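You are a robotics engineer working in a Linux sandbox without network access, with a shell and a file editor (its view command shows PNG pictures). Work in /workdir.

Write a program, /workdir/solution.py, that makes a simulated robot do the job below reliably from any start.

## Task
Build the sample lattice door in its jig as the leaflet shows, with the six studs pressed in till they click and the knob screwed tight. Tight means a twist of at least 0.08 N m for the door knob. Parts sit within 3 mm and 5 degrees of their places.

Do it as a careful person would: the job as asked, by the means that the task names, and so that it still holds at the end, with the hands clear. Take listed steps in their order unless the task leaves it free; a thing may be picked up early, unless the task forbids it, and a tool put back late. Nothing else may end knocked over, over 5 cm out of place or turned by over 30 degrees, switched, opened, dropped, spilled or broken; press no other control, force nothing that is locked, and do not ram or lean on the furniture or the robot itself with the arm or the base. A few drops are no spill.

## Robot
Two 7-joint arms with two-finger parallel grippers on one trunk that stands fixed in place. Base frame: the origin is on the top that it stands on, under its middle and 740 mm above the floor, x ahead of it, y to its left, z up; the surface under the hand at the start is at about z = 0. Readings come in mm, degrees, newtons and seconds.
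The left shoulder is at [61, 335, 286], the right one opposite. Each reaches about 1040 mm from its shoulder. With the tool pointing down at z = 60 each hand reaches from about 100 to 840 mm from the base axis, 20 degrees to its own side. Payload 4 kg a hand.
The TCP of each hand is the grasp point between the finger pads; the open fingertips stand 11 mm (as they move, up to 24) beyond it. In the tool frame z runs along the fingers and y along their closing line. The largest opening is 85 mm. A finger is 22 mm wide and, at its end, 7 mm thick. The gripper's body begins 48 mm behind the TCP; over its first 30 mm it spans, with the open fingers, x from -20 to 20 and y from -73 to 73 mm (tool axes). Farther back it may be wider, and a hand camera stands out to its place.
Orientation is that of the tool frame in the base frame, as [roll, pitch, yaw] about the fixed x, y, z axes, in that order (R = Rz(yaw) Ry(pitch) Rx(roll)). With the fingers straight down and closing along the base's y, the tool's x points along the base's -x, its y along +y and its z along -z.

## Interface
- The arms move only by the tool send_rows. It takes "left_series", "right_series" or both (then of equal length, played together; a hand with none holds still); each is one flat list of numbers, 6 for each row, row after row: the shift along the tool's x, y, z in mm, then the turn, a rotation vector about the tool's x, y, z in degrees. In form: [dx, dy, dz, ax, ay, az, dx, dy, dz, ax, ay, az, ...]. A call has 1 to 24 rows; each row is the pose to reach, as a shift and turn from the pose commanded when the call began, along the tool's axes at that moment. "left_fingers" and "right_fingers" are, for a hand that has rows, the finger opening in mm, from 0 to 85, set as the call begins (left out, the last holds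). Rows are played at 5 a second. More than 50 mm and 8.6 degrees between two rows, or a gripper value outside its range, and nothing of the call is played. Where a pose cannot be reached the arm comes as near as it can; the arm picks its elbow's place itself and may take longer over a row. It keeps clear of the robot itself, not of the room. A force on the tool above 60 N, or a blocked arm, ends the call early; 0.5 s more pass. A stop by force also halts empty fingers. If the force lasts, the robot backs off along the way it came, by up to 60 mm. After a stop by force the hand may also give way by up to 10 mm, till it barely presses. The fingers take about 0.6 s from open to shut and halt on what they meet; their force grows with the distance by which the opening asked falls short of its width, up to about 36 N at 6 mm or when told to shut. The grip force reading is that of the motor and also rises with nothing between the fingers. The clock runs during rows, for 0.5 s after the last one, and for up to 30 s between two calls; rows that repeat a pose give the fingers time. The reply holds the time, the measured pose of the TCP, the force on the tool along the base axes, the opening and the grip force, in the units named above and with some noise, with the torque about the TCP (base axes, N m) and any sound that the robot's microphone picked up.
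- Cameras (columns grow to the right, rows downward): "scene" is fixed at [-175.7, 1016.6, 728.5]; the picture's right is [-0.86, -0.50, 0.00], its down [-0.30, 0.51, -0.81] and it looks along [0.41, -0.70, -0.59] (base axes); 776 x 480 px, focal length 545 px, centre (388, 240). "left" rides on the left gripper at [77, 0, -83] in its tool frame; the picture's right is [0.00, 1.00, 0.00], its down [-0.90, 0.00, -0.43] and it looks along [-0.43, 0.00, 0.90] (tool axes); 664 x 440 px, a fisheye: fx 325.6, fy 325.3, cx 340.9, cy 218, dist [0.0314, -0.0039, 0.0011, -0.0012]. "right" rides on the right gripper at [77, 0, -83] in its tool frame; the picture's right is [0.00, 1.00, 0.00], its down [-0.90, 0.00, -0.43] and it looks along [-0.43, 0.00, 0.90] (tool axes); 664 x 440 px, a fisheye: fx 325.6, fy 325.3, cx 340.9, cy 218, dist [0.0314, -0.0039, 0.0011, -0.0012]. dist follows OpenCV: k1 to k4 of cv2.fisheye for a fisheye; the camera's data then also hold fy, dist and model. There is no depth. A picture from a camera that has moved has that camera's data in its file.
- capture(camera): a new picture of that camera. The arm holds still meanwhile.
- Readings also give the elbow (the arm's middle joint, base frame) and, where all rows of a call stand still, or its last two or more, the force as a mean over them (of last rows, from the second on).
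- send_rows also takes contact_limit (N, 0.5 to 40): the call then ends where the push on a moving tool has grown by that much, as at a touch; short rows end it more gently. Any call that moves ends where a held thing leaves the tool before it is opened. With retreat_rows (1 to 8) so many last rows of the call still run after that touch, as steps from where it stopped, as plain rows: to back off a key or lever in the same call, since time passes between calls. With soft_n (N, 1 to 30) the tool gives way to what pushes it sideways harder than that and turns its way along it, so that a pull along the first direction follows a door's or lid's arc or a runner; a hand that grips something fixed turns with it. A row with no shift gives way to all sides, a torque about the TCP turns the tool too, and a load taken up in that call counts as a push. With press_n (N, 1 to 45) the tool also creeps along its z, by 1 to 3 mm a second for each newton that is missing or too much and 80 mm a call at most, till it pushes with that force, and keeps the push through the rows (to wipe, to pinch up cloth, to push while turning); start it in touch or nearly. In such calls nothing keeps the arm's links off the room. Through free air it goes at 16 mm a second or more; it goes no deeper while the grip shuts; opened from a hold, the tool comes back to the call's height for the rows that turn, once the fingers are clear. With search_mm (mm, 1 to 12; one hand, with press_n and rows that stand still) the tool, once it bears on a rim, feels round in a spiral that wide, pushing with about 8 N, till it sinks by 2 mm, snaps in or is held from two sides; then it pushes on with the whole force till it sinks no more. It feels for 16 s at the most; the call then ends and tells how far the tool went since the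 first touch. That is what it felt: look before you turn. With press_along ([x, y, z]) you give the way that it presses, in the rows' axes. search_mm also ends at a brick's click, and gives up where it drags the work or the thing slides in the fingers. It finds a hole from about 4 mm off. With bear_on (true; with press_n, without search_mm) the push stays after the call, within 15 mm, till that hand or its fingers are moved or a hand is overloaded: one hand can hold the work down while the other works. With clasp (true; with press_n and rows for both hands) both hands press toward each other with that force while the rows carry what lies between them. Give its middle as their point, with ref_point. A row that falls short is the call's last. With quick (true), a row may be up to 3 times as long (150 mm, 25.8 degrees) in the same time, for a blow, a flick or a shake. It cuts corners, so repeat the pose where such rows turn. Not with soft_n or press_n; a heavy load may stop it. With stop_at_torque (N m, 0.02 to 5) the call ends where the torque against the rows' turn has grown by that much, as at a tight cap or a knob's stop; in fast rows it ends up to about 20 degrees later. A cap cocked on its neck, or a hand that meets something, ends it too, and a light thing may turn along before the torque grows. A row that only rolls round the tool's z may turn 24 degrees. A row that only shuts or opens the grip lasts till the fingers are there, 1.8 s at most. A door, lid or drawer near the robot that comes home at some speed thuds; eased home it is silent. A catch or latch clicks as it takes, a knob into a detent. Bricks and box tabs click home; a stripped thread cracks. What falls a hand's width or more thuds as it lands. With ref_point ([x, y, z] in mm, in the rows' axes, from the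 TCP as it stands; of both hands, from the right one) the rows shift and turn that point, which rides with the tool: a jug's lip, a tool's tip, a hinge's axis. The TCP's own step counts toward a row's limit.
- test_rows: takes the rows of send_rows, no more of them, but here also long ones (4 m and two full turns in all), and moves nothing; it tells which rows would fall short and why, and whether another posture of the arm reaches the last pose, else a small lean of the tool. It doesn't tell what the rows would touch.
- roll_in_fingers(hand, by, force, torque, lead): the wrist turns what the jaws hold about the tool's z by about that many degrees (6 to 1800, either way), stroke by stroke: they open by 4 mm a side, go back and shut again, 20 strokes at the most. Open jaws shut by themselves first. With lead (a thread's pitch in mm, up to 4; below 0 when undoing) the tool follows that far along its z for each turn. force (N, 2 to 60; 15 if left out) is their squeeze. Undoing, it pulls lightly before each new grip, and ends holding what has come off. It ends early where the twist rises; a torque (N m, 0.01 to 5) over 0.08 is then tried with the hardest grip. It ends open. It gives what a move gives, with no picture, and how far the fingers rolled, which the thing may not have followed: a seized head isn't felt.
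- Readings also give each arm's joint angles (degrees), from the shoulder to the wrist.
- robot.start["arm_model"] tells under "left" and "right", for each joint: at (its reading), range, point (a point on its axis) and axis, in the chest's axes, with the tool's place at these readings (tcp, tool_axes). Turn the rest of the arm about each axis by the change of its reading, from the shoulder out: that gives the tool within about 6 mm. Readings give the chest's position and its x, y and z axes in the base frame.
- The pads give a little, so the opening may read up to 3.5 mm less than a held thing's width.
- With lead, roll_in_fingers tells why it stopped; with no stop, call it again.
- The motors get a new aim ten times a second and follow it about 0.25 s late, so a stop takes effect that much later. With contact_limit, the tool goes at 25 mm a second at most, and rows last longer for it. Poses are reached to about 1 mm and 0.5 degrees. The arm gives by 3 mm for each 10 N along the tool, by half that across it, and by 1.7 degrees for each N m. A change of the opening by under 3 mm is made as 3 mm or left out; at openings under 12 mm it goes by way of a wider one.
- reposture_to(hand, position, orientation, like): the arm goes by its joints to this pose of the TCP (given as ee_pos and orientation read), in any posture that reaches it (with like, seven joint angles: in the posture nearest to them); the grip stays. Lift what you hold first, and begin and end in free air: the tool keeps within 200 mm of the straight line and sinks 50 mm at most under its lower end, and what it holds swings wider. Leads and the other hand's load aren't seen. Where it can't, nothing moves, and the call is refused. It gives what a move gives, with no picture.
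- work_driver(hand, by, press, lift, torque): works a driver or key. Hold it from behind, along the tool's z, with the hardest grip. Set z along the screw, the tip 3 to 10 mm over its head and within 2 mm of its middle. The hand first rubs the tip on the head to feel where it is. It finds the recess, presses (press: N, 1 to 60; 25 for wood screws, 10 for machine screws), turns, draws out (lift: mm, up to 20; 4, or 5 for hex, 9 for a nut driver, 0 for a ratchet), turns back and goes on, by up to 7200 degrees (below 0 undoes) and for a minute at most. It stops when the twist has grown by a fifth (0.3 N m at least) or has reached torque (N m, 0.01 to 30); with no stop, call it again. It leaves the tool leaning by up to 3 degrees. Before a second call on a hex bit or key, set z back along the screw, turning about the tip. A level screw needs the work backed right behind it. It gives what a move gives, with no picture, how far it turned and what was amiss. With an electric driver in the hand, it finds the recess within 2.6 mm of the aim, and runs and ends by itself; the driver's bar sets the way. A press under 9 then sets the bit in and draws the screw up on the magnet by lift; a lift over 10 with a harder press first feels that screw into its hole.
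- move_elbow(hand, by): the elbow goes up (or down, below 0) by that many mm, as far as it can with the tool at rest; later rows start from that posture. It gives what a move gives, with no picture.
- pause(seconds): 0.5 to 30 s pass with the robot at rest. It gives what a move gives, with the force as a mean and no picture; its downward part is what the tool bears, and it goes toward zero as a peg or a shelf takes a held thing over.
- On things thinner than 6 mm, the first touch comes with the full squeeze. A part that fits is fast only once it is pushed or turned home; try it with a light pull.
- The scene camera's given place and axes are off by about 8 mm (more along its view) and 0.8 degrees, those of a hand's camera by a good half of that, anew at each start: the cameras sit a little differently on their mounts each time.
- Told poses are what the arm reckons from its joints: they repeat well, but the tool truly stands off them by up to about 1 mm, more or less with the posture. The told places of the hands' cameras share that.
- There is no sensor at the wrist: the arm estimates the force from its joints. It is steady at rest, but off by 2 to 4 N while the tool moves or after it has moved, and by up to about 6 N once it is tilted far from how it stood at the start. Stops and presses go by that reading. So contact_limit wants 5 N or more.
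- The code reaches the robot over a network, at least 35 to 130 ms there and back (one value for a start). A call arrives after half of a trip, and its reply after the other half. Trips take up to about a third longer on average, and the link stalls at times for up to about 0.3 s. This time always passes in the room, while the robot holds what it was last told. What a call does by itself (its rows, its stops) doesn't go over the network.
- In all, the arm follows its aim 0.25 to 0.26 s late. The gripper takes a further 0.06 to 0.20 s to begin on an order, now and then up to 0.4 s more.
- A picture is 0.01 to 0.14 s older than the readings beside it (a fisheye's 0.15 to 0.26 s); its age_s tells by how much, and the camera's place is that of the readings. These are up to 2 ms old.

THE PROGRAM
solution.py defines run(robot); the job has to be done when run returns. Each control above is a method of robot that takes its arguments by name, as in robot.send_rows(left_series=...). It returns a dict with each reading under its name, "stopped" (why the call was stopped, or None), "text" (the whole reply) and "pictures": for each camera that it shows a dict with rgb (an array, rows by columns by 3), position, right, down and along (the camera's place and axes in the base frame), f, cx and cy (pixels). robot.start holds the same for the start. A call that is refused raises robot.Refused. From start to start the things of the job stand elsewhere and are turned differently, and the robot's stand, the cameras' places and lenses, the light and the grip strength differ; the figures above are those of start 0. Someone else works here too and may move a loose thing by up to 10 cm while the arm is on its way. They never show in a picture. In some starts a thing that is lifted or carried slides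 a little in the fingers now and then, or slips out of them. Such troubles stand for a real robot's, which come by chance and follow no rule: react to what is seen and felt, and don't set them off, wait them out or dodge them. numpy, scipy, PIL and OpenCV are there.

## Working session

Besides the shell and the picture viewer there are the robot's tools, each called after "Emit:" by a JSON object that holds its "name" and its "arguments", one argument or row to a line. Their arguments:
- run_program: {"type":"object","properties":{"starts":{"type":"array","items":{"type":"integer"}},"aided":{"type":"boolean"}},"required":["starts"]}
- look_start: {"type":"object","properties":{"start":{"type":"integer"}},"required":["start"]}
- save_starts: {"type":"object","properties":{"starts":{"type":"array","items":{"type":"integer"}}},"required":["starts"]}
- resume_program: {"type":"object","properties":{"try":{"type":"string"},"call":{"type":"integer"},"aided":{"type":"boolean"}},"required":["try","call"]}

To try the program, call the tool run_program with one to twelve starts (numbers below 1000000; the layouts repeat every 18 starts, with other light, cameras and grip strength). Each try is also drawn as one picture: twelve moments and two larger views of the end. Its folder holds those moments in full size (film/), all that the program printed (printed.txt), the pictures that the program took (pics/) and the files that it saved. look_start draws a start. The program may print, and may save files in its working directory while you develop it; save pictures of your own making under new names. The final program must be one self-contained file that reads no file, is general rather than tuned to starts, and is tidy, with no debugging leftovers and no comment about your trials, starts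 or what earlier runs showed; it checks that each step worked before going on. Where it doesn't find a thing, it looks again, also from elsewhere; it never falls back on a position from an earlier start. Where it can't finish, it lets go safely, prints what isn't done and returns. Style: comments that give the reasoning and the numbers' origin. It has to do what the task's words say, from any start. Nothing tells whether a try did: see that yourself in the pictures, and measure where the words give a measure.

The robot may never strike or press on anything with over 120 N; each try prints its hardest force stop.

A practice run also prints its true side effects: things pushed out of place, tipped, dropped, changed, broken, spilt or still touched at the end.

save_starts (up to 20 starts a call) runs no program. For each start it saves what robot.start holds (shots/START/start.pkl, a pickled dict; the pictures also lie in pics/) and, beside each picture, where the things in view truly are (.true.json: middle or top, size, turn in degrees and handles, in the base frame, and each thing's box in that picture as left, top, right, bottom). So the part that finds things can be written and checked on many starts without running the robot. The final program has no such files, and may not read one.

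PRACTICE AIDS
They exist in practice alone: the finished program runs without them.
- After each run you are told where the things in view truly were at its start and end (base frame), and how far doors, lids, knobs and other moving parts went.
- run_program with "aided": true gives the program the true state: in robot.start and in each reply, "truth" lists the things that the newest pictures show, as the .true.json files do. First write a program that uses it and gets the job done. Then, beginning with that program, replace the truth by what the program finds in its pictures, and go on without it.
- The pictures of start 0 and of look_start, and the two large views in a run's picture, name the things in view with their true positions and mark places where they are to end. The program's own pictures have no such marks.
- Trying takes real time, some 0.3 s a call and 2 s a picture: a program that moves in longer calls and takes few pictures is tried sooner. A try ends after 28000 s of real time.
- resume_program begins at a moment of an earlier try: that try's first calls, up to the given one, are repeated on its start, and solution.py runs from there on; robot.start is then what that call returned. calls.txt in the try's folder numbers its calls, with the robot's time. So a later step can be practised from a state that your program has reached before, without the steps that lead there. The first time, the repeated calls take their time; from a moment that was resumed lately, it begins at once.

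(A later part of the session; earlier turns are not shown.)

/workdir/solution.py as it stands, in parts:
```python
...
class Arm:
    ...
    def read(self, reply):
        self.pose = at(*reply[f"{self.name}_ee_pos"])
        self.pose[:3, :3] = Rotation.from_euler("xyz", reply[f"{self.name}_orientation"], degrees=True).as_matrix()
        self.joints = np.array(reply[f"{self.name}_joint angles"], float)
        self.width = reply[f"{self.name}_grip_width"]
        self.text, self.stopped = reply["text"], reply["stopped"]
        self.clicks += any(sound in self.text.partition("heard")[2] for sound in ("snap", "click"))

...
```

View /workdir/pics/p.png

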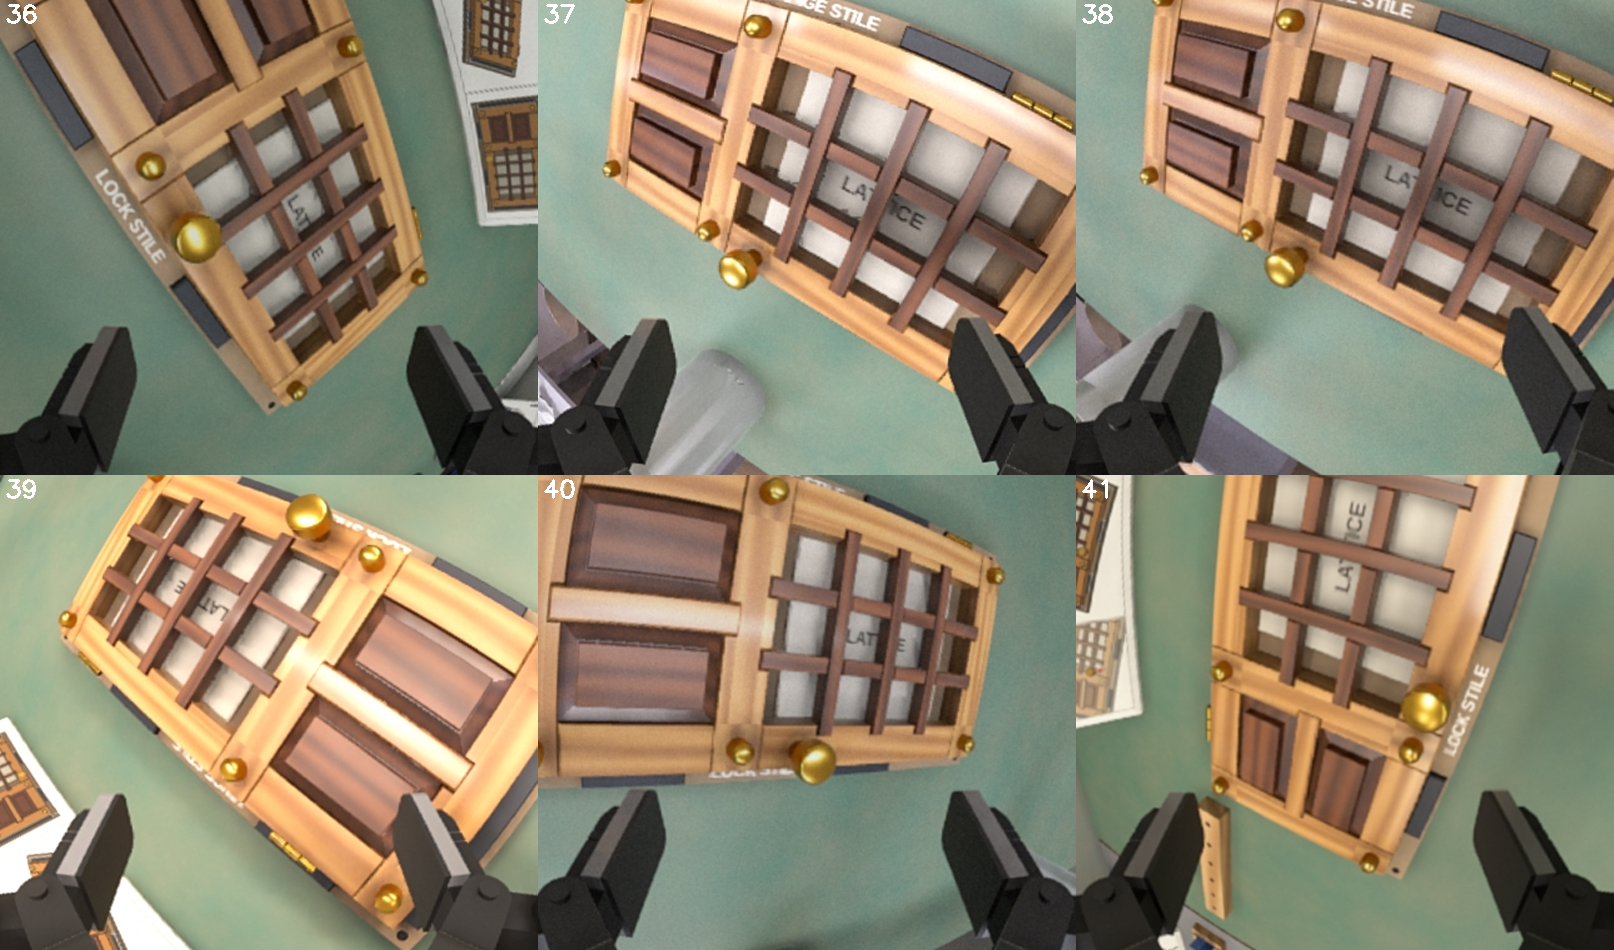

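View /workdir/pics/q.png

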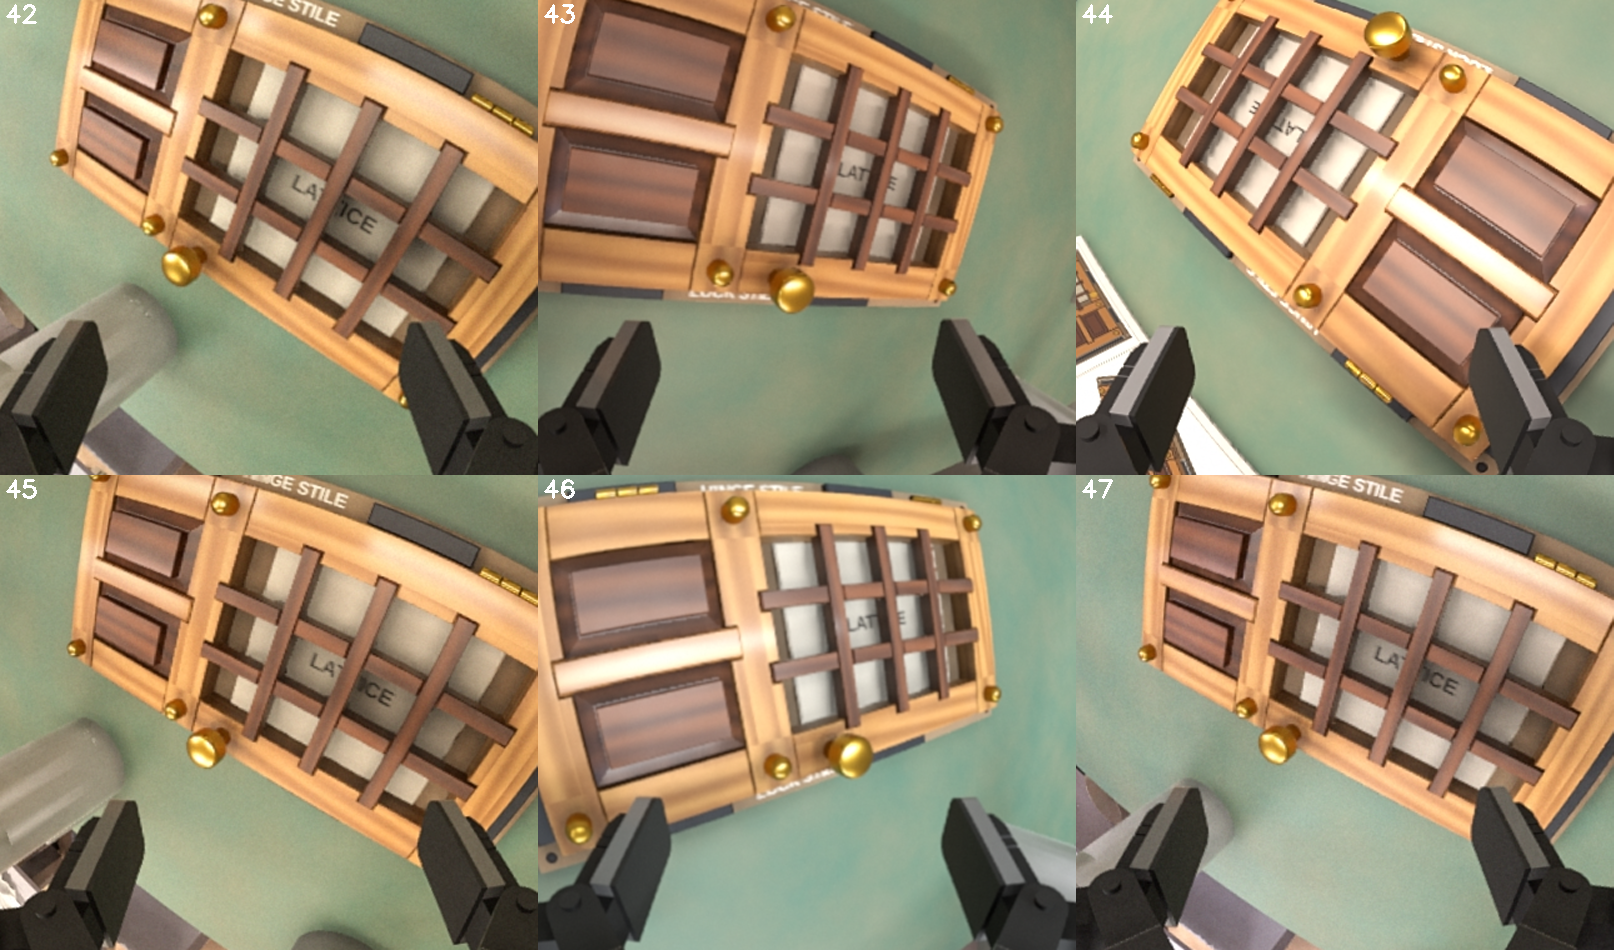

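```bash
cd /workdir && cat src/i_job.py
```

```text
# ---------------------------------------------------------------------------
# Handling the parts
# ---------------------------------------------------------------------------

class Seat:
    """A part's place in the door's frame.  depth: how far it sinks between other things on its way there."""

    def __init__(self, kind, pose, depth, turns=(0,)):
        self.kind, self.pose, self.depth, self.turns = kind, pose, depth, turns
        self.thing, self.fast, self.failures = None, kind not in ("stud", "knob"), 0


def leaflet_steps():
    """The seats, step by step as the leaflet numbers them (its step 1 is the jig itself)."""
    either, any_way = (0, 180), range(0, 360, 15)
    return [
        [Seat("hinge stile", at(y=STILE_Y), 4), Seat("lock stile", at(y=-STILE_Y), 4)],
        [Seat(kind, flat(x, 0, 90), 10) for kind, x in zip(("kick rail", "lock rail", "head rail"), RAIL_X)],
        [Seat("stud", at(x, y, FRAME_TOP), STUD_SHANK, any_way) for y in (STILE_Y, -STILE_Y) for x in RAIL_X],
        [Seat("muntin", at(PANEL_X, 0, LAP_FLOOR), 10, either)],
        [Seat("panel", at(PANEL_X, y, LAP_FLOOR), 12, either) for y in (32.5, -32.5)],
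        [Seat("long bar", at(LATTICE_X, y, LAP_FLOOR), 10, either) for y in BAR_Y],
        [Seat("short bar", flat(x, 0, 90, LAP_FLOOR), 12, either) for x in BAR_X],
        [Seat("knob", at(PIN_X, PIN_Y - STILE_Y, FRAME_TOP), PIN_TOP - FRAME_TOP, range(0, 360, 30))],
    ]


STUD_HANGS = 9.5  # a stud is let go that far over its seat, with the pads' lowest corner 2 mm over the rail
THREAD = 5.5  # the knob's thread meets the pin's that far over the stile; its pitch is 1 mm
STROKE = 120  # degrees that the wrist turns the knob in one go
TWIST = 0.2  # N m: the task asks for 0.08, and the arm reads a twist only to about 0.1


class Handler(Planner):
    # --- Looking closely

    def inspect(self, thing, picture, kinds):
        """Measure a loose thing and its neighbours anew, for someone may have moved them.  False if it is gone."""
        self.take_stock([picture])
        if thing not in self.loose:
            return False
        for other in self.loose:
            if other is not thing and solids_of([other]).gap(solids_of([thing]), 40) < 40:
                seen, quality, _ = self.refit(other, [picture], [other.kind], [other.roll])
                if quality > SURE and seen.pose[:3, 0] @ other.pose[:3, 0] > 0:
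                    other.expect(seen.pose, seen.spread)
        # Rails and stiles differ by a few pockets, each worth about 4 in evidence.  In doubt, look from more sides.
        pictures = [picture]
        for twists in ((45, 90, 0), (-90, -135, 180), (135, -45), None):
            seen, quality, lead = self.refit(thing, pictures, [thing.kind] if thing.handled else kinds, thing.rolls)
            trace("inspected", seen.kind, seen.roll, step_between(thing.pose, seen.pose), quality, lead)  # DBG
            if not twists or (quality > SURE and (lead > 6 or len(FAMILY_OF[thing.kind].kinds) * len(thing.rolls) == 1)):
                break
            pictures += filter(None, [self.look(thing.place, 190, twists=twists)])
        if quality <= SURE:
            self.loose.remove(thing)
            self.lost = thing
            self.find_lost()
            return False
        thing.kind, thing.roll = seen.kind, seen.roll
        thing.expect(seen.pose, seen.spread)
        return True

    def refit(self, thing, pictures, kinds, rolls):
        rest = [other for other in self.things if other is not thing]
        if tuple(thing.spread) == TUMBLED:
            seen = thing.moved(thing.pose)
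            refine(pictures, [seen], [seen], rest)
            return seen, agreement(pictures, seen, rest)[0], math.inf
        return identify(pictures, FAMILY_OF[thing.kind], thing.pose, rest, kinds, rolls)

    def measure_held(self, plan):
        """The held thing's pose against the door, from one picture that shows them both."""
        arm, thing = plan.arm, plan.thing
        picture = arm.picture()
        thing.pose = arm.pose @ plan.in_hand
        self.align(picture, thing)
        tool = picture.told @ picture.slack.pose @ inverse(arm.camera)

        def fit(pose, leeway, spread, afresh=True):
            seen = Thing(thing.kind, pose, spread, thing.roll)
            search([picture], seen, self.fitted, leeway)
            if afresh:
                seen.expect(seen.pose, spread)
            refine([picture], [seen], [seen], self.fitted, (3, 2, 2))
            return seen.pose, *agreement([picture], seen, self.fitted)

        # The pads fix the thing across them; along them it may have slid and tipped.  One picture tells little of a
        # shift along the line of sight, so the thing is taken to sit as before unless it clearly doesn't.
        picked = tool @ plan.as_picked
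        if isinstance(thing.shape, Turned):
            across = np.abs(plan.as_picked[1, :3]) > 0.9
            spread = np.r_[np.where(np.abs(plan.goal[2, :3]) > 0.9, 1.2, 0.5), np.where(across, 1, 0.5)]
            pivot = at(*apply(plan.grasp.pose, (0, 0, fingertip(plan.grasp.width) - 6)))
            tips = [pivot @ stepped(at(), np.r_[0, 0, 0, angle * across]) @ inverse(pivot) for angle in (45, 65, 85, -70, -90)]
            steady, *others = [fit(picked, np.r_[leeway * ~across, 0, 0, 0], spread, False) for leeway in (3, 7)]
            others += [fit(picked @ tip, np.r_[7 * ~across, 9 * across], spread) for tip in tips]
            margin = 5
        else:
            steady = max((fit(pose, (1, 0.7, 0, 0, 0, 0.5), (1, 0.5, 0.7, 0.5, 0.7, 0.5)) for pose in (tool @ plan.in_hand, picked)),
                         key=lambda entry: entry[2])
            leeways = [(7, 0, 7, 0, 6, 0)] + [(20, 0, 20, 0, 17, 0)] * int(steady[1] < SURE + 0.1)
            others, margin = [fit(steady[0], leeway, (3, 0.5, 3, 0.5, 3, 0.5)) for leeway in leeways], 3.5
        best = max(others, key=lambda entry: entry[2])
        pose, quality, _ = best if best[2] > steady[2] + margin else steady
        thing.pose = pose if quality > 0.3 else picked
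        plan.in_hand = inverse(tool) @ thing.pose
        trace("in hand", step_between(plan.as_picked, plan.in_hand).round(2).tolist(), quality, best[2] - steady[2])  # DBG
        return thing.pose

    def misfit(self, thing, pictures):
        """How far the worst corner of a thing lies from where it belongs; infinite if it isn't seen near there."""
        others = [other for other in self.things if other is not thing]
        seen = Thing(thing.kind, thing.pose, (1.5, 1.5, 3, 1, 2, 1) if isinstance(thing.shape, Blocks) else (2,) * 6)
        search(pictures, seen, others, (2, 2, 4, 0, 3, 0))
        refine(pictures, [seen], [seen], others, (3, 2, 2))
        quality, error = agreement(pictures, seen, others)[0], length(seen.corners - thing.corners).max()
        trace("misfit", thing.kind, step_between(thing.pose, seen.pose).round(2).tolist(), error, quality)  # DBG
        return error if quality > SURE else math.inf

    # --- Taking and carrying

    def pick(self, plan):
        arm, thing = plan.arm, plan.thing
        arm.arrive(plan.near_pick, 20, opening=plan.opening)
        arm.move(plan.pick, 5, contact_limit=7)
        if arm.pose[2, 3] > plan.pick[2, 3] + 2:
            raise Mishap(f"the fingers met something on their way down to the {thing.kind}")
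        arm.set_fingers(0)
        gripped = abs(arm.width - plan.grasp.width) < 3.5
        # A long part that someone has pushed along its length feels the same, so it takes a look to tell.
        if gripped and isinstance(thing.shape, Blocks):
            picture = arm.picture()
            seen = Thing(thing.kind, arm.pose @ plan.in_hand, (3, 1.5, 0.7, 0.7, 0.5, 1), thing.roll)
            search([picture], seen, (), (6, 1.5, 0, 0, 0, 1))
            refine([picture], [seen], [seen], (), (3, 2, 2))
            if agreement([picture], seen, ())[0] > 0.36:
                plan.as_picked = plan.in_hand = inverse(arm.pose) @ seen.pose
            else:
                gripped = self.setbacks[arm, plan.grasp] > 1
            trace("gripped", agreement([picture], seen, ())[0], step_between(inverse(plan.grasp.pose), plan.in_hand))  # DBG
        if not gripped:
            arm.set_fingers(max(plan.opening, arm.width + 4))
            raise Mishap(f"the fingers did not close on the {thing.kind} as they should")
        self.loose.remove(thing)
        self.held, thing.handled = plan, True
        self.carry(rows_between(arm.aim, plan.over_pick, 15))

    def holding(self):
        arm = self.held.arm
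        return abs(arm.width - self.held.grasp.width) < 4.5 and "left the tool" not in arm.text

    def carry(self, rows):
        self.held.arm.glide(rows)
        self.check_hold()

    def check_hold(self):
        if not self.holding():
            raise Mishap(f"the {self.held.thing.kind} is no longer held")

    def carry_over(self, plan):
        arm = plan.arm
        # Gently, so that a part that slips out of the fingers does not tumble far.
        route = arm.way_to(plan.over_place, plan.carried, self.obstacles(arm), 28)
        if not route:
            raise Mishap(f"there is no way for the {plan.thing.kind}")
        maybe_drop(self, plan, route[0])  # DBG
        self.carry(route[0])

    def let_go(self, plan, spare):
        """Open by no more than the neighbours allow, and back away upward."""
        arm = plan.arm
        plan.thing.pose = arm.pose @ plan.in_hand
        arm.set_fingers(plan.grasp.width + spare)
        self.held, self.lost = None, plan.thing
        arm.lift(16, 6)
        arm.lift(max(5, plan.over_place[2, 3] - arm.aim[2, 3]), 25, opening=plan.wide)

    def lay_down(self, plan):
        arm = plan.arm
        self.carry_over(plan)
        arm.move(raised(plan.place, 16), 20)
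        self.check_hold()
        arm.move(raised(plan.place, -2), 3, contact_limit=5)
        self.check_hold()
        self.let_go(plan, 8)
        plan.thing.expect(plan.goal, ON_BENCH)
        self.loose.append(plan.thing)
        self.lost = None

    def put_aside(self, plan):
        aside = self.plan_to_lay_down(plan)
        if aside:
            return self.lay_down(aside)
        # With no way to a free spot, it is set down on whatever is below.
        plan.arm.move(raised(plan.arm.aim, -200), 4, contact_limit=5)
        self.let_go(plan, 8)
        self.find_lost()

    def hand_over(self, holding, taking):
        giver, taker, thing = holding.arm, taking.arm, taking.thing
        self.carry_over(holding)
        thing.pose, thing.handled = giver.pose @ self.held.in_hand @ holding.thing.shape.axis, True
        grip = thing.pose @ taking.grasp.pose
        if not self.travel(taker, grip @ at(z=-STAND_OFF), taking.opening):
            raise Mishap(f"the other hand finds no way to the {thing.kind}")
        try:
            self.carry([giver.aim])
            taker.arrive(grip @ at(z=-25), 15, 1.2)
            taker.move(grip, 5, contact_limit=8)
            if length((taker.pose - grip)[:3, 3]) < 4:
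                taker.set_fingers(0)
            if abs(taker.width - taking.grasp.width) > 3.5:
                raise Mishap(f"the other hand does not get hold of the {thing.kind}")
            self.held = taking
        finally:
            free = holding if self.held is taking else taking
            free.arm.set_fingers(free.grasp.width + SPARE)
            free.arm.move(free.arm.aim @ at(z=-STAND_OFF), 10)
            self.park(free.arm)
        self.carry([taker.aim])

    def set_upright(self, goals):
        """One hand can't turn a part about its length on the bench, so the other one takes it from it and lays it down.

        If that hand reaches no spot from which the part can go on, it gives it back.
        """
        for _ in range(2):
            plans = self.plan_to_hand_over(self.held)
            if not plans:
                break
            trace("HAND-OVER", plans[1].pick[:3, 3], plans[1].grasp.pose[:3, 3])  # DBG
            self.hand_over(*plans)
            aside = self.plan_to_lay_down(self.held, goals)
            if aside:
                return self.lay_down(aside)
        raise Mishap(f"there is no way to lay the {self.held.thing.kind} down upright")

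    # --- Fitting

    def line_up(self, plan, clear):
        """Bring the held thing that far over its goal, by sight.  Gives the tool's pose with the thing at its goal."""
        arm = plan.arm
        for _ in range(3):
            seen = self.measure_held(plan)
            if length(step_between(plan.as_picked, plan.in_hand)[3:]) > 20:
                raise Mishap(f"the {plan.thing.kind} has tipped in the fingers")
            change, there = step_between(seen, raised(plan.goal, clear)), plan.goal @ inverse(seen) @ arm.pose
            # What the arm is off its aim partly stays with it and partly changes with each move.
            aim = there @ stepped(at(), step_between(arm.pose, arm.aim) / 2)
            self.carry(rows_between(arm.aim, raised(aim, clear), 12))
            if length(change[:3]) < 1.5 and length(change[3:]) < 1:
                break
        return aim, there[2, 3]

    def lower(self, plan, aim, level):
        """Go down till something is felt.  Gives the height that is left."""
        plan.arm.move(aim, 2.5, contact_limit=6)
        self.check_hold()
        trace("lowered", plan.arm.pose[2, 3] - level)  # DBG
        return plan.arm.pose[2, 3] - level

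    def insert(self, plan):
        """Lower a wooden part into its laps or pockets, which leave it about 0.4 mm all round, or the knob on its pin."""
        arm, seat = plan.arm, plan.seat
        rests = THREAD + 1 if seat.kind == "knob" else 0
        for attempt in range(4):
            aim, level = self.line_up(plan, seat.depth + 5)
            if self.lower(plan, raised(aim, -2), level) > rests + 1:
                arm.rub(6, plan.goal[:3, 3], 1.5 + attempt / 2)
                self.check_hold()
                trace("rubbed", arm.pose[2, 3] - level)  # DBG
            if arm.pose[2, 3] < level + rests + 1.5:
                return self.let_go(plan, 10 if rests else 4.5)
            self.carry(rows_between(arm.aim, raised(arm.aim, seat.depth + 6), 6))
        raise Mishap(f"the {seat.kind} does not go into its place")

    def insert_stud(self, plan):
        """The stud's point leads it in from 1 mm off; failing that, try round about."""
        arm = plan.arm
        # Toward and away from the camera first, for that way its place is least sure.
        for shift in ((0, 0), (0, -1), (0, 1), (1, 0), (-1, 0), (0, -2.2), (0, 2.2), (0, 0)):
            aim, level = self.line_up(plan, 12)
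            # However the stud sits between them, the fingers go down to the same height.
            slid = step_between(plan.as_picked, plan.in_hand)[0]
            aim = raised(at(*plan.goal[:3, 1:3] @ shift) @ aim, slid)
            if self.lower(plan, aim, level + slid) < 2:
                # A stud that has missed may also tip over in the fingers without being felt.
                point = apply(inverse(plan.goal) @ self.measure_held(plan), (-STUD_SHANK, 0, 7))
                if math.hypot(point[1], point[2] - 7) < 5:
                    return self.let_go(plan, 10)
            self.carry(rows_between(arm.aim, raised(aim, 12), 5))
        raise Mishap("the stud does not find its hole")

    # --- Work with the shut fingertips

    def touch(self, *points, over=14):
        """Bring the shut fingertips of some hand down on one of the points.  Gives the arm, and its pose if they were on it."""
        options, things = [], solids_of(self.things)
        for arm, point, tilt, turn in itertools.product(self.arms, points, (0, 6, -6, 12, -12, 20, -20), range(0, 360, 30)):
            pose = at(*point) @ Grasp(0, 0, turn=turn, pitch=tilt).pose
            strain = self.strain(arm, raised(pose, 4), 0, arm.fixtures + arm.column + things, 1)
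            if strain is not None:
                way = step_between(arm.pose, pose)
                strain += 1.5 * abs(tilt) + 4 * length(point - points[0])
                options.append((strain + length(way[3:]) / 20 + 12 * (not self.other(arm).parked), arm, pose))
        for _, arm, pose in sorted(options, key=lambda option: option[0])[:20]:
            if self.travel(arm, raised(pose, over + 16), 0):
                arm.arrive(raised(pose, over), 20, 1.2)
                arm.move(raised(pose, -7), 3, contact_limit=5)
                trace("touched", arm.pose[2, 3] - pose[2, 3], round(math.degrees(math.acos(min(1, -pose[2, 2])))))  # DBG
                return arm, pose
        raise Mishap("no arm gets over the spot")

    def top_of(self, thing, x):
        point = apply(thing.pose, (x, 0, 0))
        return np.r_[point[:2], solids_of([thing]).tops(point[None])]

    def press_home(self, thing):
        """Feel toward both ends whether a wooden part lies as low as it should, and rub it in where it doesn't."""
        reach, sound = 0.55 * bounds(thing.shape)[1][0], 0
        for x in (reach, -reach) * 2:
            arm, pose = self.touch(self.top_of(thing, x), over=28)
            # A touch reads about 1 mm low, give or take 1.5; the shallowest seats, the stiles', are 3 mm deep.
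            height = arm.pose[2, 3] - pose[2, 3]
            if 1.2 < height < 11:
                arm.rub(8, thing.place, 2)
                sound, height = 0, arm.pose[2, 3] - pose[2, 3]
                trace("rubbed", height)  # DBG
            arm.lift(30)
            sound = sound + 1 if -3.5 < height < 1.5 else 0
            if sound == 2 or not -5 < height < 11:
                break
        return sound == 2

    def drag(self, thing, shift, *points):
        """The fingertips grip a part better than the bench does."""
        arm, _ = self.touch(*points)
        arm.press(7, [arm.aim] * 3)
        arm.press(7, rows_between(arm.aim, shift @ arm.aim, 4))
        arm.lift(40, 8)
        thing.expect(shift @ thing.pose, ON_BENCH)

    def roll_out(self, thing):
        """Roll a cornered stud or knob toward the open, each time by another of the three best ways, and find it anew."""
        self.loose.remove(thing)
        self.lost = thing
        walls = solids_of(other for other in self.things if other is not self.jig or thing.place[2] < 6)
        walls += MAST + self.room + self.arms[0].column + self.arms[1].column
        shifts = [at(*apply(rz(yaw_of(self.jig.pose) + bearing), (20, 0, 0))) for bearing in range(0, 360, 45)]
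        shifts.sort(key=lambda shift: -solids_of([thing.moved(shift @ thing.pose)]).gap(walls, 30))
        self.setbacks[thing.kind] += 1
        end = apply(thing.pose @ thing.shape.axis, (0, *thing.shape.profile[0]))
        top = max(end, head_of(thing) + (0, 0, thing.shape.profile[:, 0].max()), key=lambda point: point[2])
        # The fingertips are 14 mm thick, so they may have to stand off the top's middle, and need room 4 mm below it.
        points = [top - (0, 0, 4) + part * shifts[0][:3, 3] for part in (0, 0.2, 0.4)]
        self.drag(thing, shifts[(self.setbacks[thing.kind] - 1) % 3], *points)
        self.find_lost()

    def press_stud(self, seat):
        """Push the head down till it clicks; push fits take 5 to 45 N."""
        clicks = sum(arm.clicks for arm in self.arms)
        arm, _ = self.touch(apply(self.door @ seat.pose, (0, 0, STUD_HEAD)))
        for force in (20, 32, 45, 45):
            arm.press(force, [arm.aim] * 7)
            seat.fast = sum(arm.clicks for arm in self.arms) > clicks
            if seat.fast:
                break
        trace("stud pressed", force, seat.fast, arm.pose[2, 3])  # DBG
        arm.lift(35)
        if not seat.fast:
            raise Mishap("a stud does not click")

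    # --- The knob

    def reach_round(self, head):
        """Bring an open hand down round the knob's head, as nearly along the pin as an arm can be there.

        Gives the arm, its pose, and whether the hand stands upright with room to turn all the way round.
        """
        options = []
        for arm, lean, side in itertools.product(self.arms, range(8), range(0, 360, 30)):
            # The pads bear on the head 4.5 mm from their tips.
            poses = [at(*head) @ rz(side) @ ry(lean) @ rz(-turn) @ DOWN @ at(z=4.5 - fingertip(24)) for turn in range(0, 360, 15)]
            ease = min(arm.ease(poses[0]), arm.ease(raised(poses[0], -THREAD)), arm.ease(raised(poses[0], 35)))
            if ease > 1.8 and (lean or not side):
                clear = np.array([hand_solids(38).along(pose).gap(arm.fixtures + arm.column) > 0 for pose in poses])
                free = clear.all() and not lean
                for i, pose in enumerate(poses):
                    # A stroke goes on from the pose in which the hand stands.
                    if np.roll(clear, 2 - i)[:STROKE // 15 + 5].all():
                        cost = 10 * lean + 15 * (not free) + max(0, 20 - ease) + length(step_between(arm.pose, pose)[3:]) / 60
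                        options.append((cost, arm, pose, free))
        for _, arm, pose, free in sorted(options, key=lambda option: option[0])[:60]:
            for approach in self.approaches(arm, raised(pose, 35), 36):
                if -130 < approach[2][6] < (120 if free else 140 - STROKE):
                    self.go(arm, approach, 36)
                    arm.arrive(raised(pose, 20), 20)
                    arm.move(pose, 5, contact_limit=7)
                    if arm.pose[2, 3] > pose[2, 3] + 2:
                        raise Mishap("the fingers met something on their way down to the knob")
                    return arm, pose, free
        raise Mishap("no arm gets round the knob")

    def tighten(self, seat):
        """Roll the knob in the fingers till the twist rises, then feel that it has come down on the stile."""
        arm, pose, free = self.reach_round(apply(self.door @ seat.pose, (0, 0, 19.5 + 4)))
        # A cramped or leaning hand makes single strokes, and is set back on the knob after each.
        angle = 720 if free else STROKE
        for turned in range(angle, 10 * 360, angle):
            arm.read(self.robot.roll_in_fingers(hand=arm.name, by=float(angle), force=15.0, torque=TWIST, lead=1.0))
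            arm.aim, arm.opening, reason = arm.pose, arm.width, arm.text.partition("stopped:")[2]
            trace_move(arm, pose, {})  # DBG
            if reason:
                break
            if not free:
                arm.move(raised(pose, -min(4, turned / 360)))
        arm.set_fingers(36)
        arm.lift(35, 8)
        if "rose to the torque" not in reason:
            raise Mishap("the knob does not get tight")
        seat.thing.pose = self.door @ seat.pose
        arm, pose = self.touch(apply(self.door @ seat.pose, (0, 0, bounds(SHAPES["knob"])[1][2])))
        # The flat of leaning fingertips meets the dome after their corner has passed it.
        seat.fast = arm.pose[2, 3] < pose[2, 3] + 1.5 - 9 * length(pose[:2, 2])
        arm.lift(30)
        if not seat.fast:
            raise Mishap("the knob is not yet down on the stile")
```

```bash
cd /workdir && cmp solution.py runs/024_start36/solution.py && python3 - <<'E'
import ast,re,collections,builtins
src=open('solution.py').read(); tree=ast.parse(src)
loads=collections.Counter()
for n in ast.walk(tree):
    if isinstance(n,ast.Name) and isinstance(n.ctx,ast.Load): loads[n.id]+=1
    if isinstance(n,ast.Attribute) and isinstance(n.ctx,ast.Load): loads[n.attr]+=1
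stores=set()
for n in ast.walk(tree):
    if isinstance(n,(ast.FunctionDef,ast.ClassDef)):
        stores.add(n.name)
        if not loads[n.name] and not n.name.startswith('__'): print('unused def',n.name)
    if isinstance(n,(ast.Import,ast.ImportFrom)):
        for a in n.names:
            nm=(a.asname or a.name).split('.')[0]; stores.add(nm)
            if not loads[nm]: print('unused import',nm)
    if isinstance(n,ast.Name) and isinstance(n.ctx,ast.Store):
        stores.add(n.id)
        if not loads[n.id] and n.id!='_': print('unused name',n.id,n.lineno)
    if isinstance(n,ast.Attribute) and isinstance(n.ctx,ast.Store) and not loads[n.attr]: print('unused attr',n.attr,n.lineno)
    if isinstance(n,ast.arg): stores.add(n.arg)
    if isinstance(n,ast.ExceptHandler) and n.name: stores.add(n.name)
for n in ast.walk(tree):
    if isinstance(n,ast.Name) and isinstance(n.ctx,ast.Load) and n.id not in stores and not hasattr(builtins,n.id): print('undefined',n.id,n.lineno)
# locals stored but never read in their function
for f in ast.walk(tree):
    if isinstance(f,ast.FunctionDef):
        st={n.id for n in ast.walk(f) if isinstance(n,ast.Name) and isinstance(n.ctx,ast.Store)}|{a.arg for a in f.args.args}
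        ld={n.id for n in ast.walk(f) if isinstance(n,ast.Name) and isinstance(n.ctx,ast.Load)}
        u=st-ld-{'_','self'}
        if u: print('unused local in',f.name,u)
print(max(len(l) for l in src.splitlines()))
E
grep -n -i "start \|starts\|trial\|earlier run\|layout\|practice\|debug" solution.py | head -20; sed -n 1,60p solution.py
```

```text
unused def run
unused local in park {'attempt'}
unused local in fasten {'quality'}
141
182:                    r, z = start + (end - start) * (k + 0.5) / count
986:    pose = at(*(start + end) / 2)
1216:            probes = [self.from_polar(start + (end - start) * part) for part in np.linspace(0, 1, 6)]
1219:            rows += [self.from_polar(start + (end - start) * (i + 1) / count) for i in range(count)]
1223:        """Rows from start to end that touch nothing, and the posture they end in; None if there are none."""
1224:        # Where it starts within the margin round a thing, it only has to get no nearer.
1887:        body, start = solids(thing.shape.boxes), thing.pose
import collections
import contextlib
import copy
import functools
import itertools
import math

import cv2
import numpy as np
from scipy.spatial.transform import Rotation

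HANDS = ("left", "right")


# ---------------------------------------------------------------------------
# Poses: 4x4 matrices, in mm and degrees
# ---------------------------------------------------------------------------

def at(x=0.0, y=0.0, z=0.0):
    pose = np.eye(4)
    pose[:3, 3] = x, y, z
    return pose


def about(axis, degrees):
    c, s = math.cos(math.radians(degrees)), math.sin(math.radians(degrees))
    i, j = (axis + 1) % 3, (axis + 2) % 3
    pose = np.eye(4)
    pose[i, i], pose[i, j], pose[j, i], pose[j, j] = c, -s, s, c
    return pose


def rx(degrees):
    return about(0, degrees)


def ry(degrees):
    return about(1, degrees)


def rz(degrees):
    return about(2, degrees)


def flat(x, y, yaw, z=0.0):
    return at(x, y, z) @ rz(yaw)


def raised(pose, height):
    return at(z=height) @ pose


def yaw_of(pose):
    return math.degrees(math.atan2(pose[1, 0], pose[0, 0]))


def inverse(pose):
    back = np.eye(4)
    back[:3, :3] = pose[:3, :3].T
    back[:3, 3] = -pose[:3, :3].T @ pose[:3, 3]
```

```bash
cd /workdir && cat src/f_arms.py
```

```text
# ---------------------------------------------------------------------------
# The arms
# ---------------------------------------------------------------------------

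class Mishap(Exception):
    """A step did not go as planned; the job goes on from what is seen next."""


def rows_between(start, end, shift=46.0, turn=8.2):
    """A straight way in rows of at most that shift and turn (the robot allows 50 mm and 8.6 degrees)."""
    step = step_between(start, end)
    count = max(1, math.ceil(max(length(step[:3]) / shift, length(step[3:]) / turn)))
    return [stepped(start, step * (i + 1) / count) for i in range(count)]


class Arm:
    def __init__(self, robot, name):
        self.robot, self.name = robot, name
        self.outward = 1 if name == "left" else -1
        model, chest = robot.start["arm_model"][name], at(*robot.start["chest position"])
        chest[:3, :3] = np.transpose(robot.start["chest axes"])
        self.zero, self.limits = np.array(model["at"]), np.array(model["range"], float)
        self.limits[5, 0] = 11  # through a straight wrist the arm would flip into a posture that is hard to leave
        self.points, self.axes = apply(chest, model["point"]), unit(np.array(model["axis"]) @ chest[:3, :3].T)
        self.tool = at(*model["tcp"])
        self.tool[:3, :3] = np.transpose(model["tool_axes"])
        self.tool = chest @ self.tool
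        self.shoulder = np.r_[self.points[0, :2], self.points[1, 2]]
        self.upper, self.fore = length(self.points[[3, 5]] - self.points[[1, 3]])
        self.hand = length(self.tool[:3, 3] - self.points[5])
        self.column = rod(self.shoulder * (1, 1, 0), self.shoulder + (0, 0, 50), 48 + 10)
        self.opening = 85
        # The task: a hand camera sits some 5 mm (more along its view) and half a degree off its told place.
        self.mount = Frame(at(), (4, 4, 9, 0.5, 0.5, 0.5))
        self.parked, self.rest, self.clicks = False, None, 0
        self.read(robot.start)
        self.aim = self.lately = self.pose
        self.camera = inverse(self.pose) @ camera_pose(robot.start["pictures"][name])

    # --- Readings and motion

    def read(self, reply):
        self.pose = at(*reply[f"{self.name}_ee_pos"])
        self.pose[:3, :3] = Rotation.from_euler("xyz", reply[f"{self.name}_orientation"], degrees=True).as_matrix()
        self.joints = np.array(reply[f"{self.name}_joint angles"], float)
        self.width = reply[f"{self.name}_grip_width"]
        self.text, self.stopped = reply["text"], reply["stopped"]
        self.clicks += any(sound in self.text.partition("heard")[2] for sound in ("snap", "click"))
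        self.reply = reply  # DBG

    def play(self, rows, opening=None, **options):
        """Play these poses, and tell whether they ran to their end."""
        if opening is not None:
            options[f"{self.name}_fingers"], self.opening = float(opening), opening
        rows = [row for start, end in zip([self.aim] + rows, rows) for row in rows_between(start, end, 49.0, 8.5)]
        for first in range(0, len(rows), 24):
            way = [self.aim] + rows[first:first + 24]
            series = [float(value) for row in way[1:] for value in step_between(self.aim, row)]
            self.read(self.robot.send_rows(**{f"{self.name}_series": series}, **options))
            # Whatever stops the arm has happened some two rows earlier.
            self.lately = way[max(0, np.argmin([length((row - self.pose)[:3, 3]) for row in way]) - 2)]
            self.aim = way[-1]
            trace_move(self, self.aim, options)  # DBG
            # Rows count from the robot's own aim, which a stop, a press or a limit changes unasked.
            if self.stopped or "press_n" in options or length(self.pose[:3, 3] - self.aim[:3, 3]) > 6:
                self.aim = self.pose
            if self.stopped:
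                break
        return not self.stopped

    def move(self, goal, shift=46.0, **options):
        """Straight to the goal; the repeated row lets the arm, which is 0.25 s late, come to rest."""
        return self.play(rows_between(self.aim, goal, shift) + [goal], **options)

    def glide(self, rows, **options):
        """Rows through free air, where nothing should stop the arm."""
        if not self.play(rows + rows[-1:], **options):
            raise Mishap(f"the {self.name} arm was stopped: {self.stopped}")

    def arrive(self, goal, shift=46.0, within=0.8, **options):
        """Go straight to a pose in free air, and correct what the arm is still off when it has come to rest."""
        self.glide(rows_between(self.aim, goal, shift), **options)
        for attempt in range(4):
            miss = step_between(self.pose, goal)
            if max(length(miss[:3]), 1.5 * length(miss[3:])) < within:
                return
            self.aim = self.pose if attempt % 2 else self.aim
            self.glide(rows_between(self.aim, goal))
        if length(self.pose[:3, 3] - goal[:3, 3]) > within + 1.5:
            raise Mishap(f"the {self.name} arm does not get to its goal")

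    def press(self, force, rows):
        """Play the rows while pushing straight down."""
        self.play(rows, press_n=float(force), press_along=[float(value) for value in -self.aim[2, :3]])

    def rub(self, force, centre, reach):
        """Press lightly and go round in a widening spiral, so that a part drops in as it passes its place."""
        rows = []
        for i in range(24):
            radius, angle = reach * min(1, (i + 3) / 12) * (i < 22), i * 2 * math.pi / 7
            sway = flat(radius * math.cos(angle), radius * math.sin(angle), radius / 4 * math.sin(i * 1.4))
            rows.append(at(*centre) @ sway @ at(*-centre) @ self.aim)
        self.press(force, rows)

    def lift(self, height, shift=15.0, **options):
        self.glide(rows_between(self.aim, raised(self.aim, height), shift), **options)

    def set_fingers(self, opening):
        self.play([self.aim], opening)

    def picture(self):
        picture = Picture(self.robot.capture(camera=self.name)["pictures"][self.name], self.mount, self.width)
        self.pose = picture.told @ inverse(self.camera)
        trace_picture(self, picture)  # DBG
        return picture

    def take_posture(self, joints):
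        """Aloft, change over to this posture by the joints: a turn in rows also swings the elbow down sideways."""
        if np.abs(joints - self.joints).max() > 12:
            pose = self.chain(joints)[0]
            self.read(self.robot.reposture_to(
                hand=self.name, position=pose[:3, 3].tolist(), like=joints.tolist(),
                orientation=Rotation.from_matrix(pose[:3, :3]).as_euler("xyz", degrees=True).tolist()))
            self.aim = self.pose
            trace_move(self, pose, {"posture": joints.round().tolist()})  # DBG

    # --- Kinematics, from the robot's own arm model

    def chain(self, joints):
        """The tool's pose, and each joint's point and axis, at these readings."""
        turns = Rotation.from_rotvec(self.axes * (joints - self.zero)[:, None], degrees=True).as_matrix()
        pose, points, axes = at(), [], []
        for point, axis, turn in zip(self.points, self.axes, turns):
            points.append(apply(pose, point))
            axes.append(pose[:3, :3] @ axis)
            pose[:3, :3] = pose[:3, :3] @ turn
            pose[:3, 3] = points[-1] - pose[:3, :3] @ point
        return pose @ self.tool, np.array(points), np.array(axes)

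    def links(self, joints):
        """Upper arm and forearm, 50 mm thick round their axes, with 10 mm to spare."""
        points = self.chain(joints)[1]
        return sum((rod(a - 40 * unit(b - a), b + 40 * unit(b - a), 60) for a, b in (points[[1, 3]], points[[3, 5]])),
                   Solids())

    def body(self, joints):
        return self.links(joints) + hand_solids(85).along([self.chain(joints)[0] @ rz(turn) for turn in range(0, 360, 60)])

    def present(self):
        return self.links(self.joints) + hand_solids(round(self.width)).along(self.pose)

    def ease(self, pose):
        """Degrees left to the elbow's and the wrist's limits at this pose, with the elbow up."""
        wrist = pose[:3, 3] - self.hand * pose[:3, 2] - self.shoulder
        cosine = (wrist @ wrist - self.upper ** 2 - self.fore ** 2) / (2 * self.upper * self.fore)
        elbow = math.acos(np.clip(cosine, -1, 1))
        slope = math.atan2(wrist[2], length(wrist[:2])) - math.atan2(self.upper * math.sin(elbow),
                                                                     self.fore + self.upper * cosine)
        forearm = np.r_[unit(wrist[:2]) * math.cos(slope), math.sin(slope)]
        bend = math.degrees(math.acos(np.clip(forearm @ pose[:3, 2], -1, 1)))
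        # Nearly stretched, and with the wrist nearly straight, the arm can't move every way.
        return min(self.limits[3, 1] - math.degrees(elbow), math.degrees(elbow) - 12, self.limits[5, 1] - bend, bend - 15)

    def follow(self, joints, rows, care=1.0):
        """The postures in which the robot plays these rows (it takes the least joint motion), or None."""
        postures = []
        for row in rows:
            before = joints
            for _ in range(3):
                pose, points, axes = self.chain(joints)
                error = np.r_[(row - pose)[:3, 3] / 1000, Rotation.from_matrix((row @ inverse(pose))[:3, :3]).as_rotvec()]
                jacobian = np.hstack([np.cross(axes, pose[:3, 3] - points) / 1000, axes]).T
                joints = joints + np.degrees(
                    jacobian.T @ np.linalg.solve(jacobian @ jacobian.T + 1e-5 * np.eye(6), error))
            spare, had = (np.minimum(q - self.limits[:, 0], self.limits[:, 1] - q) for q in (joints, before))
            # The joints about the arm's length turn out up to some 10 degrees off this forecast.
            if length(error) > 0.005 or np.abs(joints - before).max() > 30 or (
                    (spare < np.multiply(care, (10, 5, 10, 1.5, 10, 4, 12))) & (spare < had - 0.2)).any():
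                return None
            postures.append(joints)
        return postures

    def polar(self, pose):
        """The pose as the wrist's bearing and distance, the TCP's height, and the tool's lean and twist."""
        wrist = pose[:3, 3] - self.hand * pose[:3, 2] - self.shoulder
        bearing = math.degrees(math.atan2(wrist[1], wrist[0]))
        local = rz(-bearing) @ pose
        lean = unit(np.array([local[1, 2], -local[0, 2], 0])) * math.degrees(math.acos(np.clip(-local[2, 2], -1, 1)))
        twist = yaw_of(stepped(at(), np.r_[0, 0, 0, -lean]) @ local)
        return np.array([bearing, length(wrist[:2]), pose[2, 3], lean[0], lean[1], twist])

    def from_polar(self, values):
        bearing, distance, height, lean_x, lean_y, twist = values
        wrist = flat(*self.shoulder[:2], bearing) @ at(distance)
        pose = stepped(wrist, np.array([0, 0, 0, lean_x, lean_y, 0])) @ rz(twist) @ DOWN @ at(z=self.hand)
        pose[2, 3] = height
        return pose

    def swing(self, corners, shift):
        """Rows through these polar corners, evenly spaced within the limits of a row."""
        rows = []
        for start, end in zip(corners, corners[1:]):
            probes = [self.from_polar(start + (end - start) * part) for part in np.linspace(0, 1, 6)]
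            steps = np.array([step_between(a, b) for a, b in zip(probes, probes[1:])])
            count = math.ceil(5 * max(length(steps[:, :3]).max() / shift, length(steps[:, 3:]).max() / 7.8))
            rows += [self.from_polar(start + (end - start) * (i + 1) / count) for i in range(count)]
        return rows

    def route(self, joints, start, end, carried, obstacles, shift=44.0, care=1.0):
        """Rows from start to end that touch nothing, and the posture they end in; None if there are none."""
        # Where it starts within the margin round a thing, it only has to get no nearer.
        everything = obstacles + self.column
        allowed, for_links = (np.minimum(0, body.gaps(others, 1) - 0.5) for body, others in (
            (carried.along(start), everything), (self.links(joints), obstacles)))
        if (carried.along(end).gaps(everything, 1) < allowed).any():
            return None
        a, goal = self.polar(start), self.polar(end)
        # The twist goes into the last joint, so only one way round may stay within its range.
        twists = sorted((goal[5] + full for full in (-360, 0, 360)), key=lambda twist: abs(twist - a[5]))[:2]
        for twist in twists:
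            b, failures = np.r_[goal[:5], twist], 0
            for corners in detours(a, b):
                rows = self.swing(corners, shift) + [end]
                if (carried.along(rows).gaps(everything, 1) < allowed).any():
                    continue
                postures = self.follow(joints, rows, care)
                if postures and (sum(map(self.links, postures[::-3]), Solids()).gaps(obstacles, 1) >= for_links).all():
                    return rows, postures[-1]
                failures += 1
                if failures == 4:
                    break
        return None

    def way_to(self, end, carried, obstacles, shift=44.0):
        """A route from where the arm is; if need be, one that uses up more of the joints' spare range."""
        routes = (self.route(self.joints, self.aim, end, carried, obstacles, shift, care) for care in (1.0, 0.3))
        return next(filter(None, routes), None)


def detours(a, b):
    """Ways between two polar poses, the plainest and lowest first."""
    yield [a, b]
    for rise, out in sorted(itertools.product((0, 50, 130, 220), (0, -90, 90, -180, 180)),
                            key=lambda detour: 2.5 * detour[0] + abs(detour[1])):
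        shift = np.array([0, out, rise, 0, 0, 0])
        yield [a, (a + b) / 2 + shift, b]
        yield [a, a + shift, b + shift, b]
        for part in (0.5, 1, 0):
            # Keep the heading on the way, and do all the turning at one spot.
            spot = (a + (b - a) * part + shift)[:3]
            yield [a] + [np.r_[spot, end[3:5], end[5] + end[0] - spot[0]] for end in (a, b)] + [b]
```

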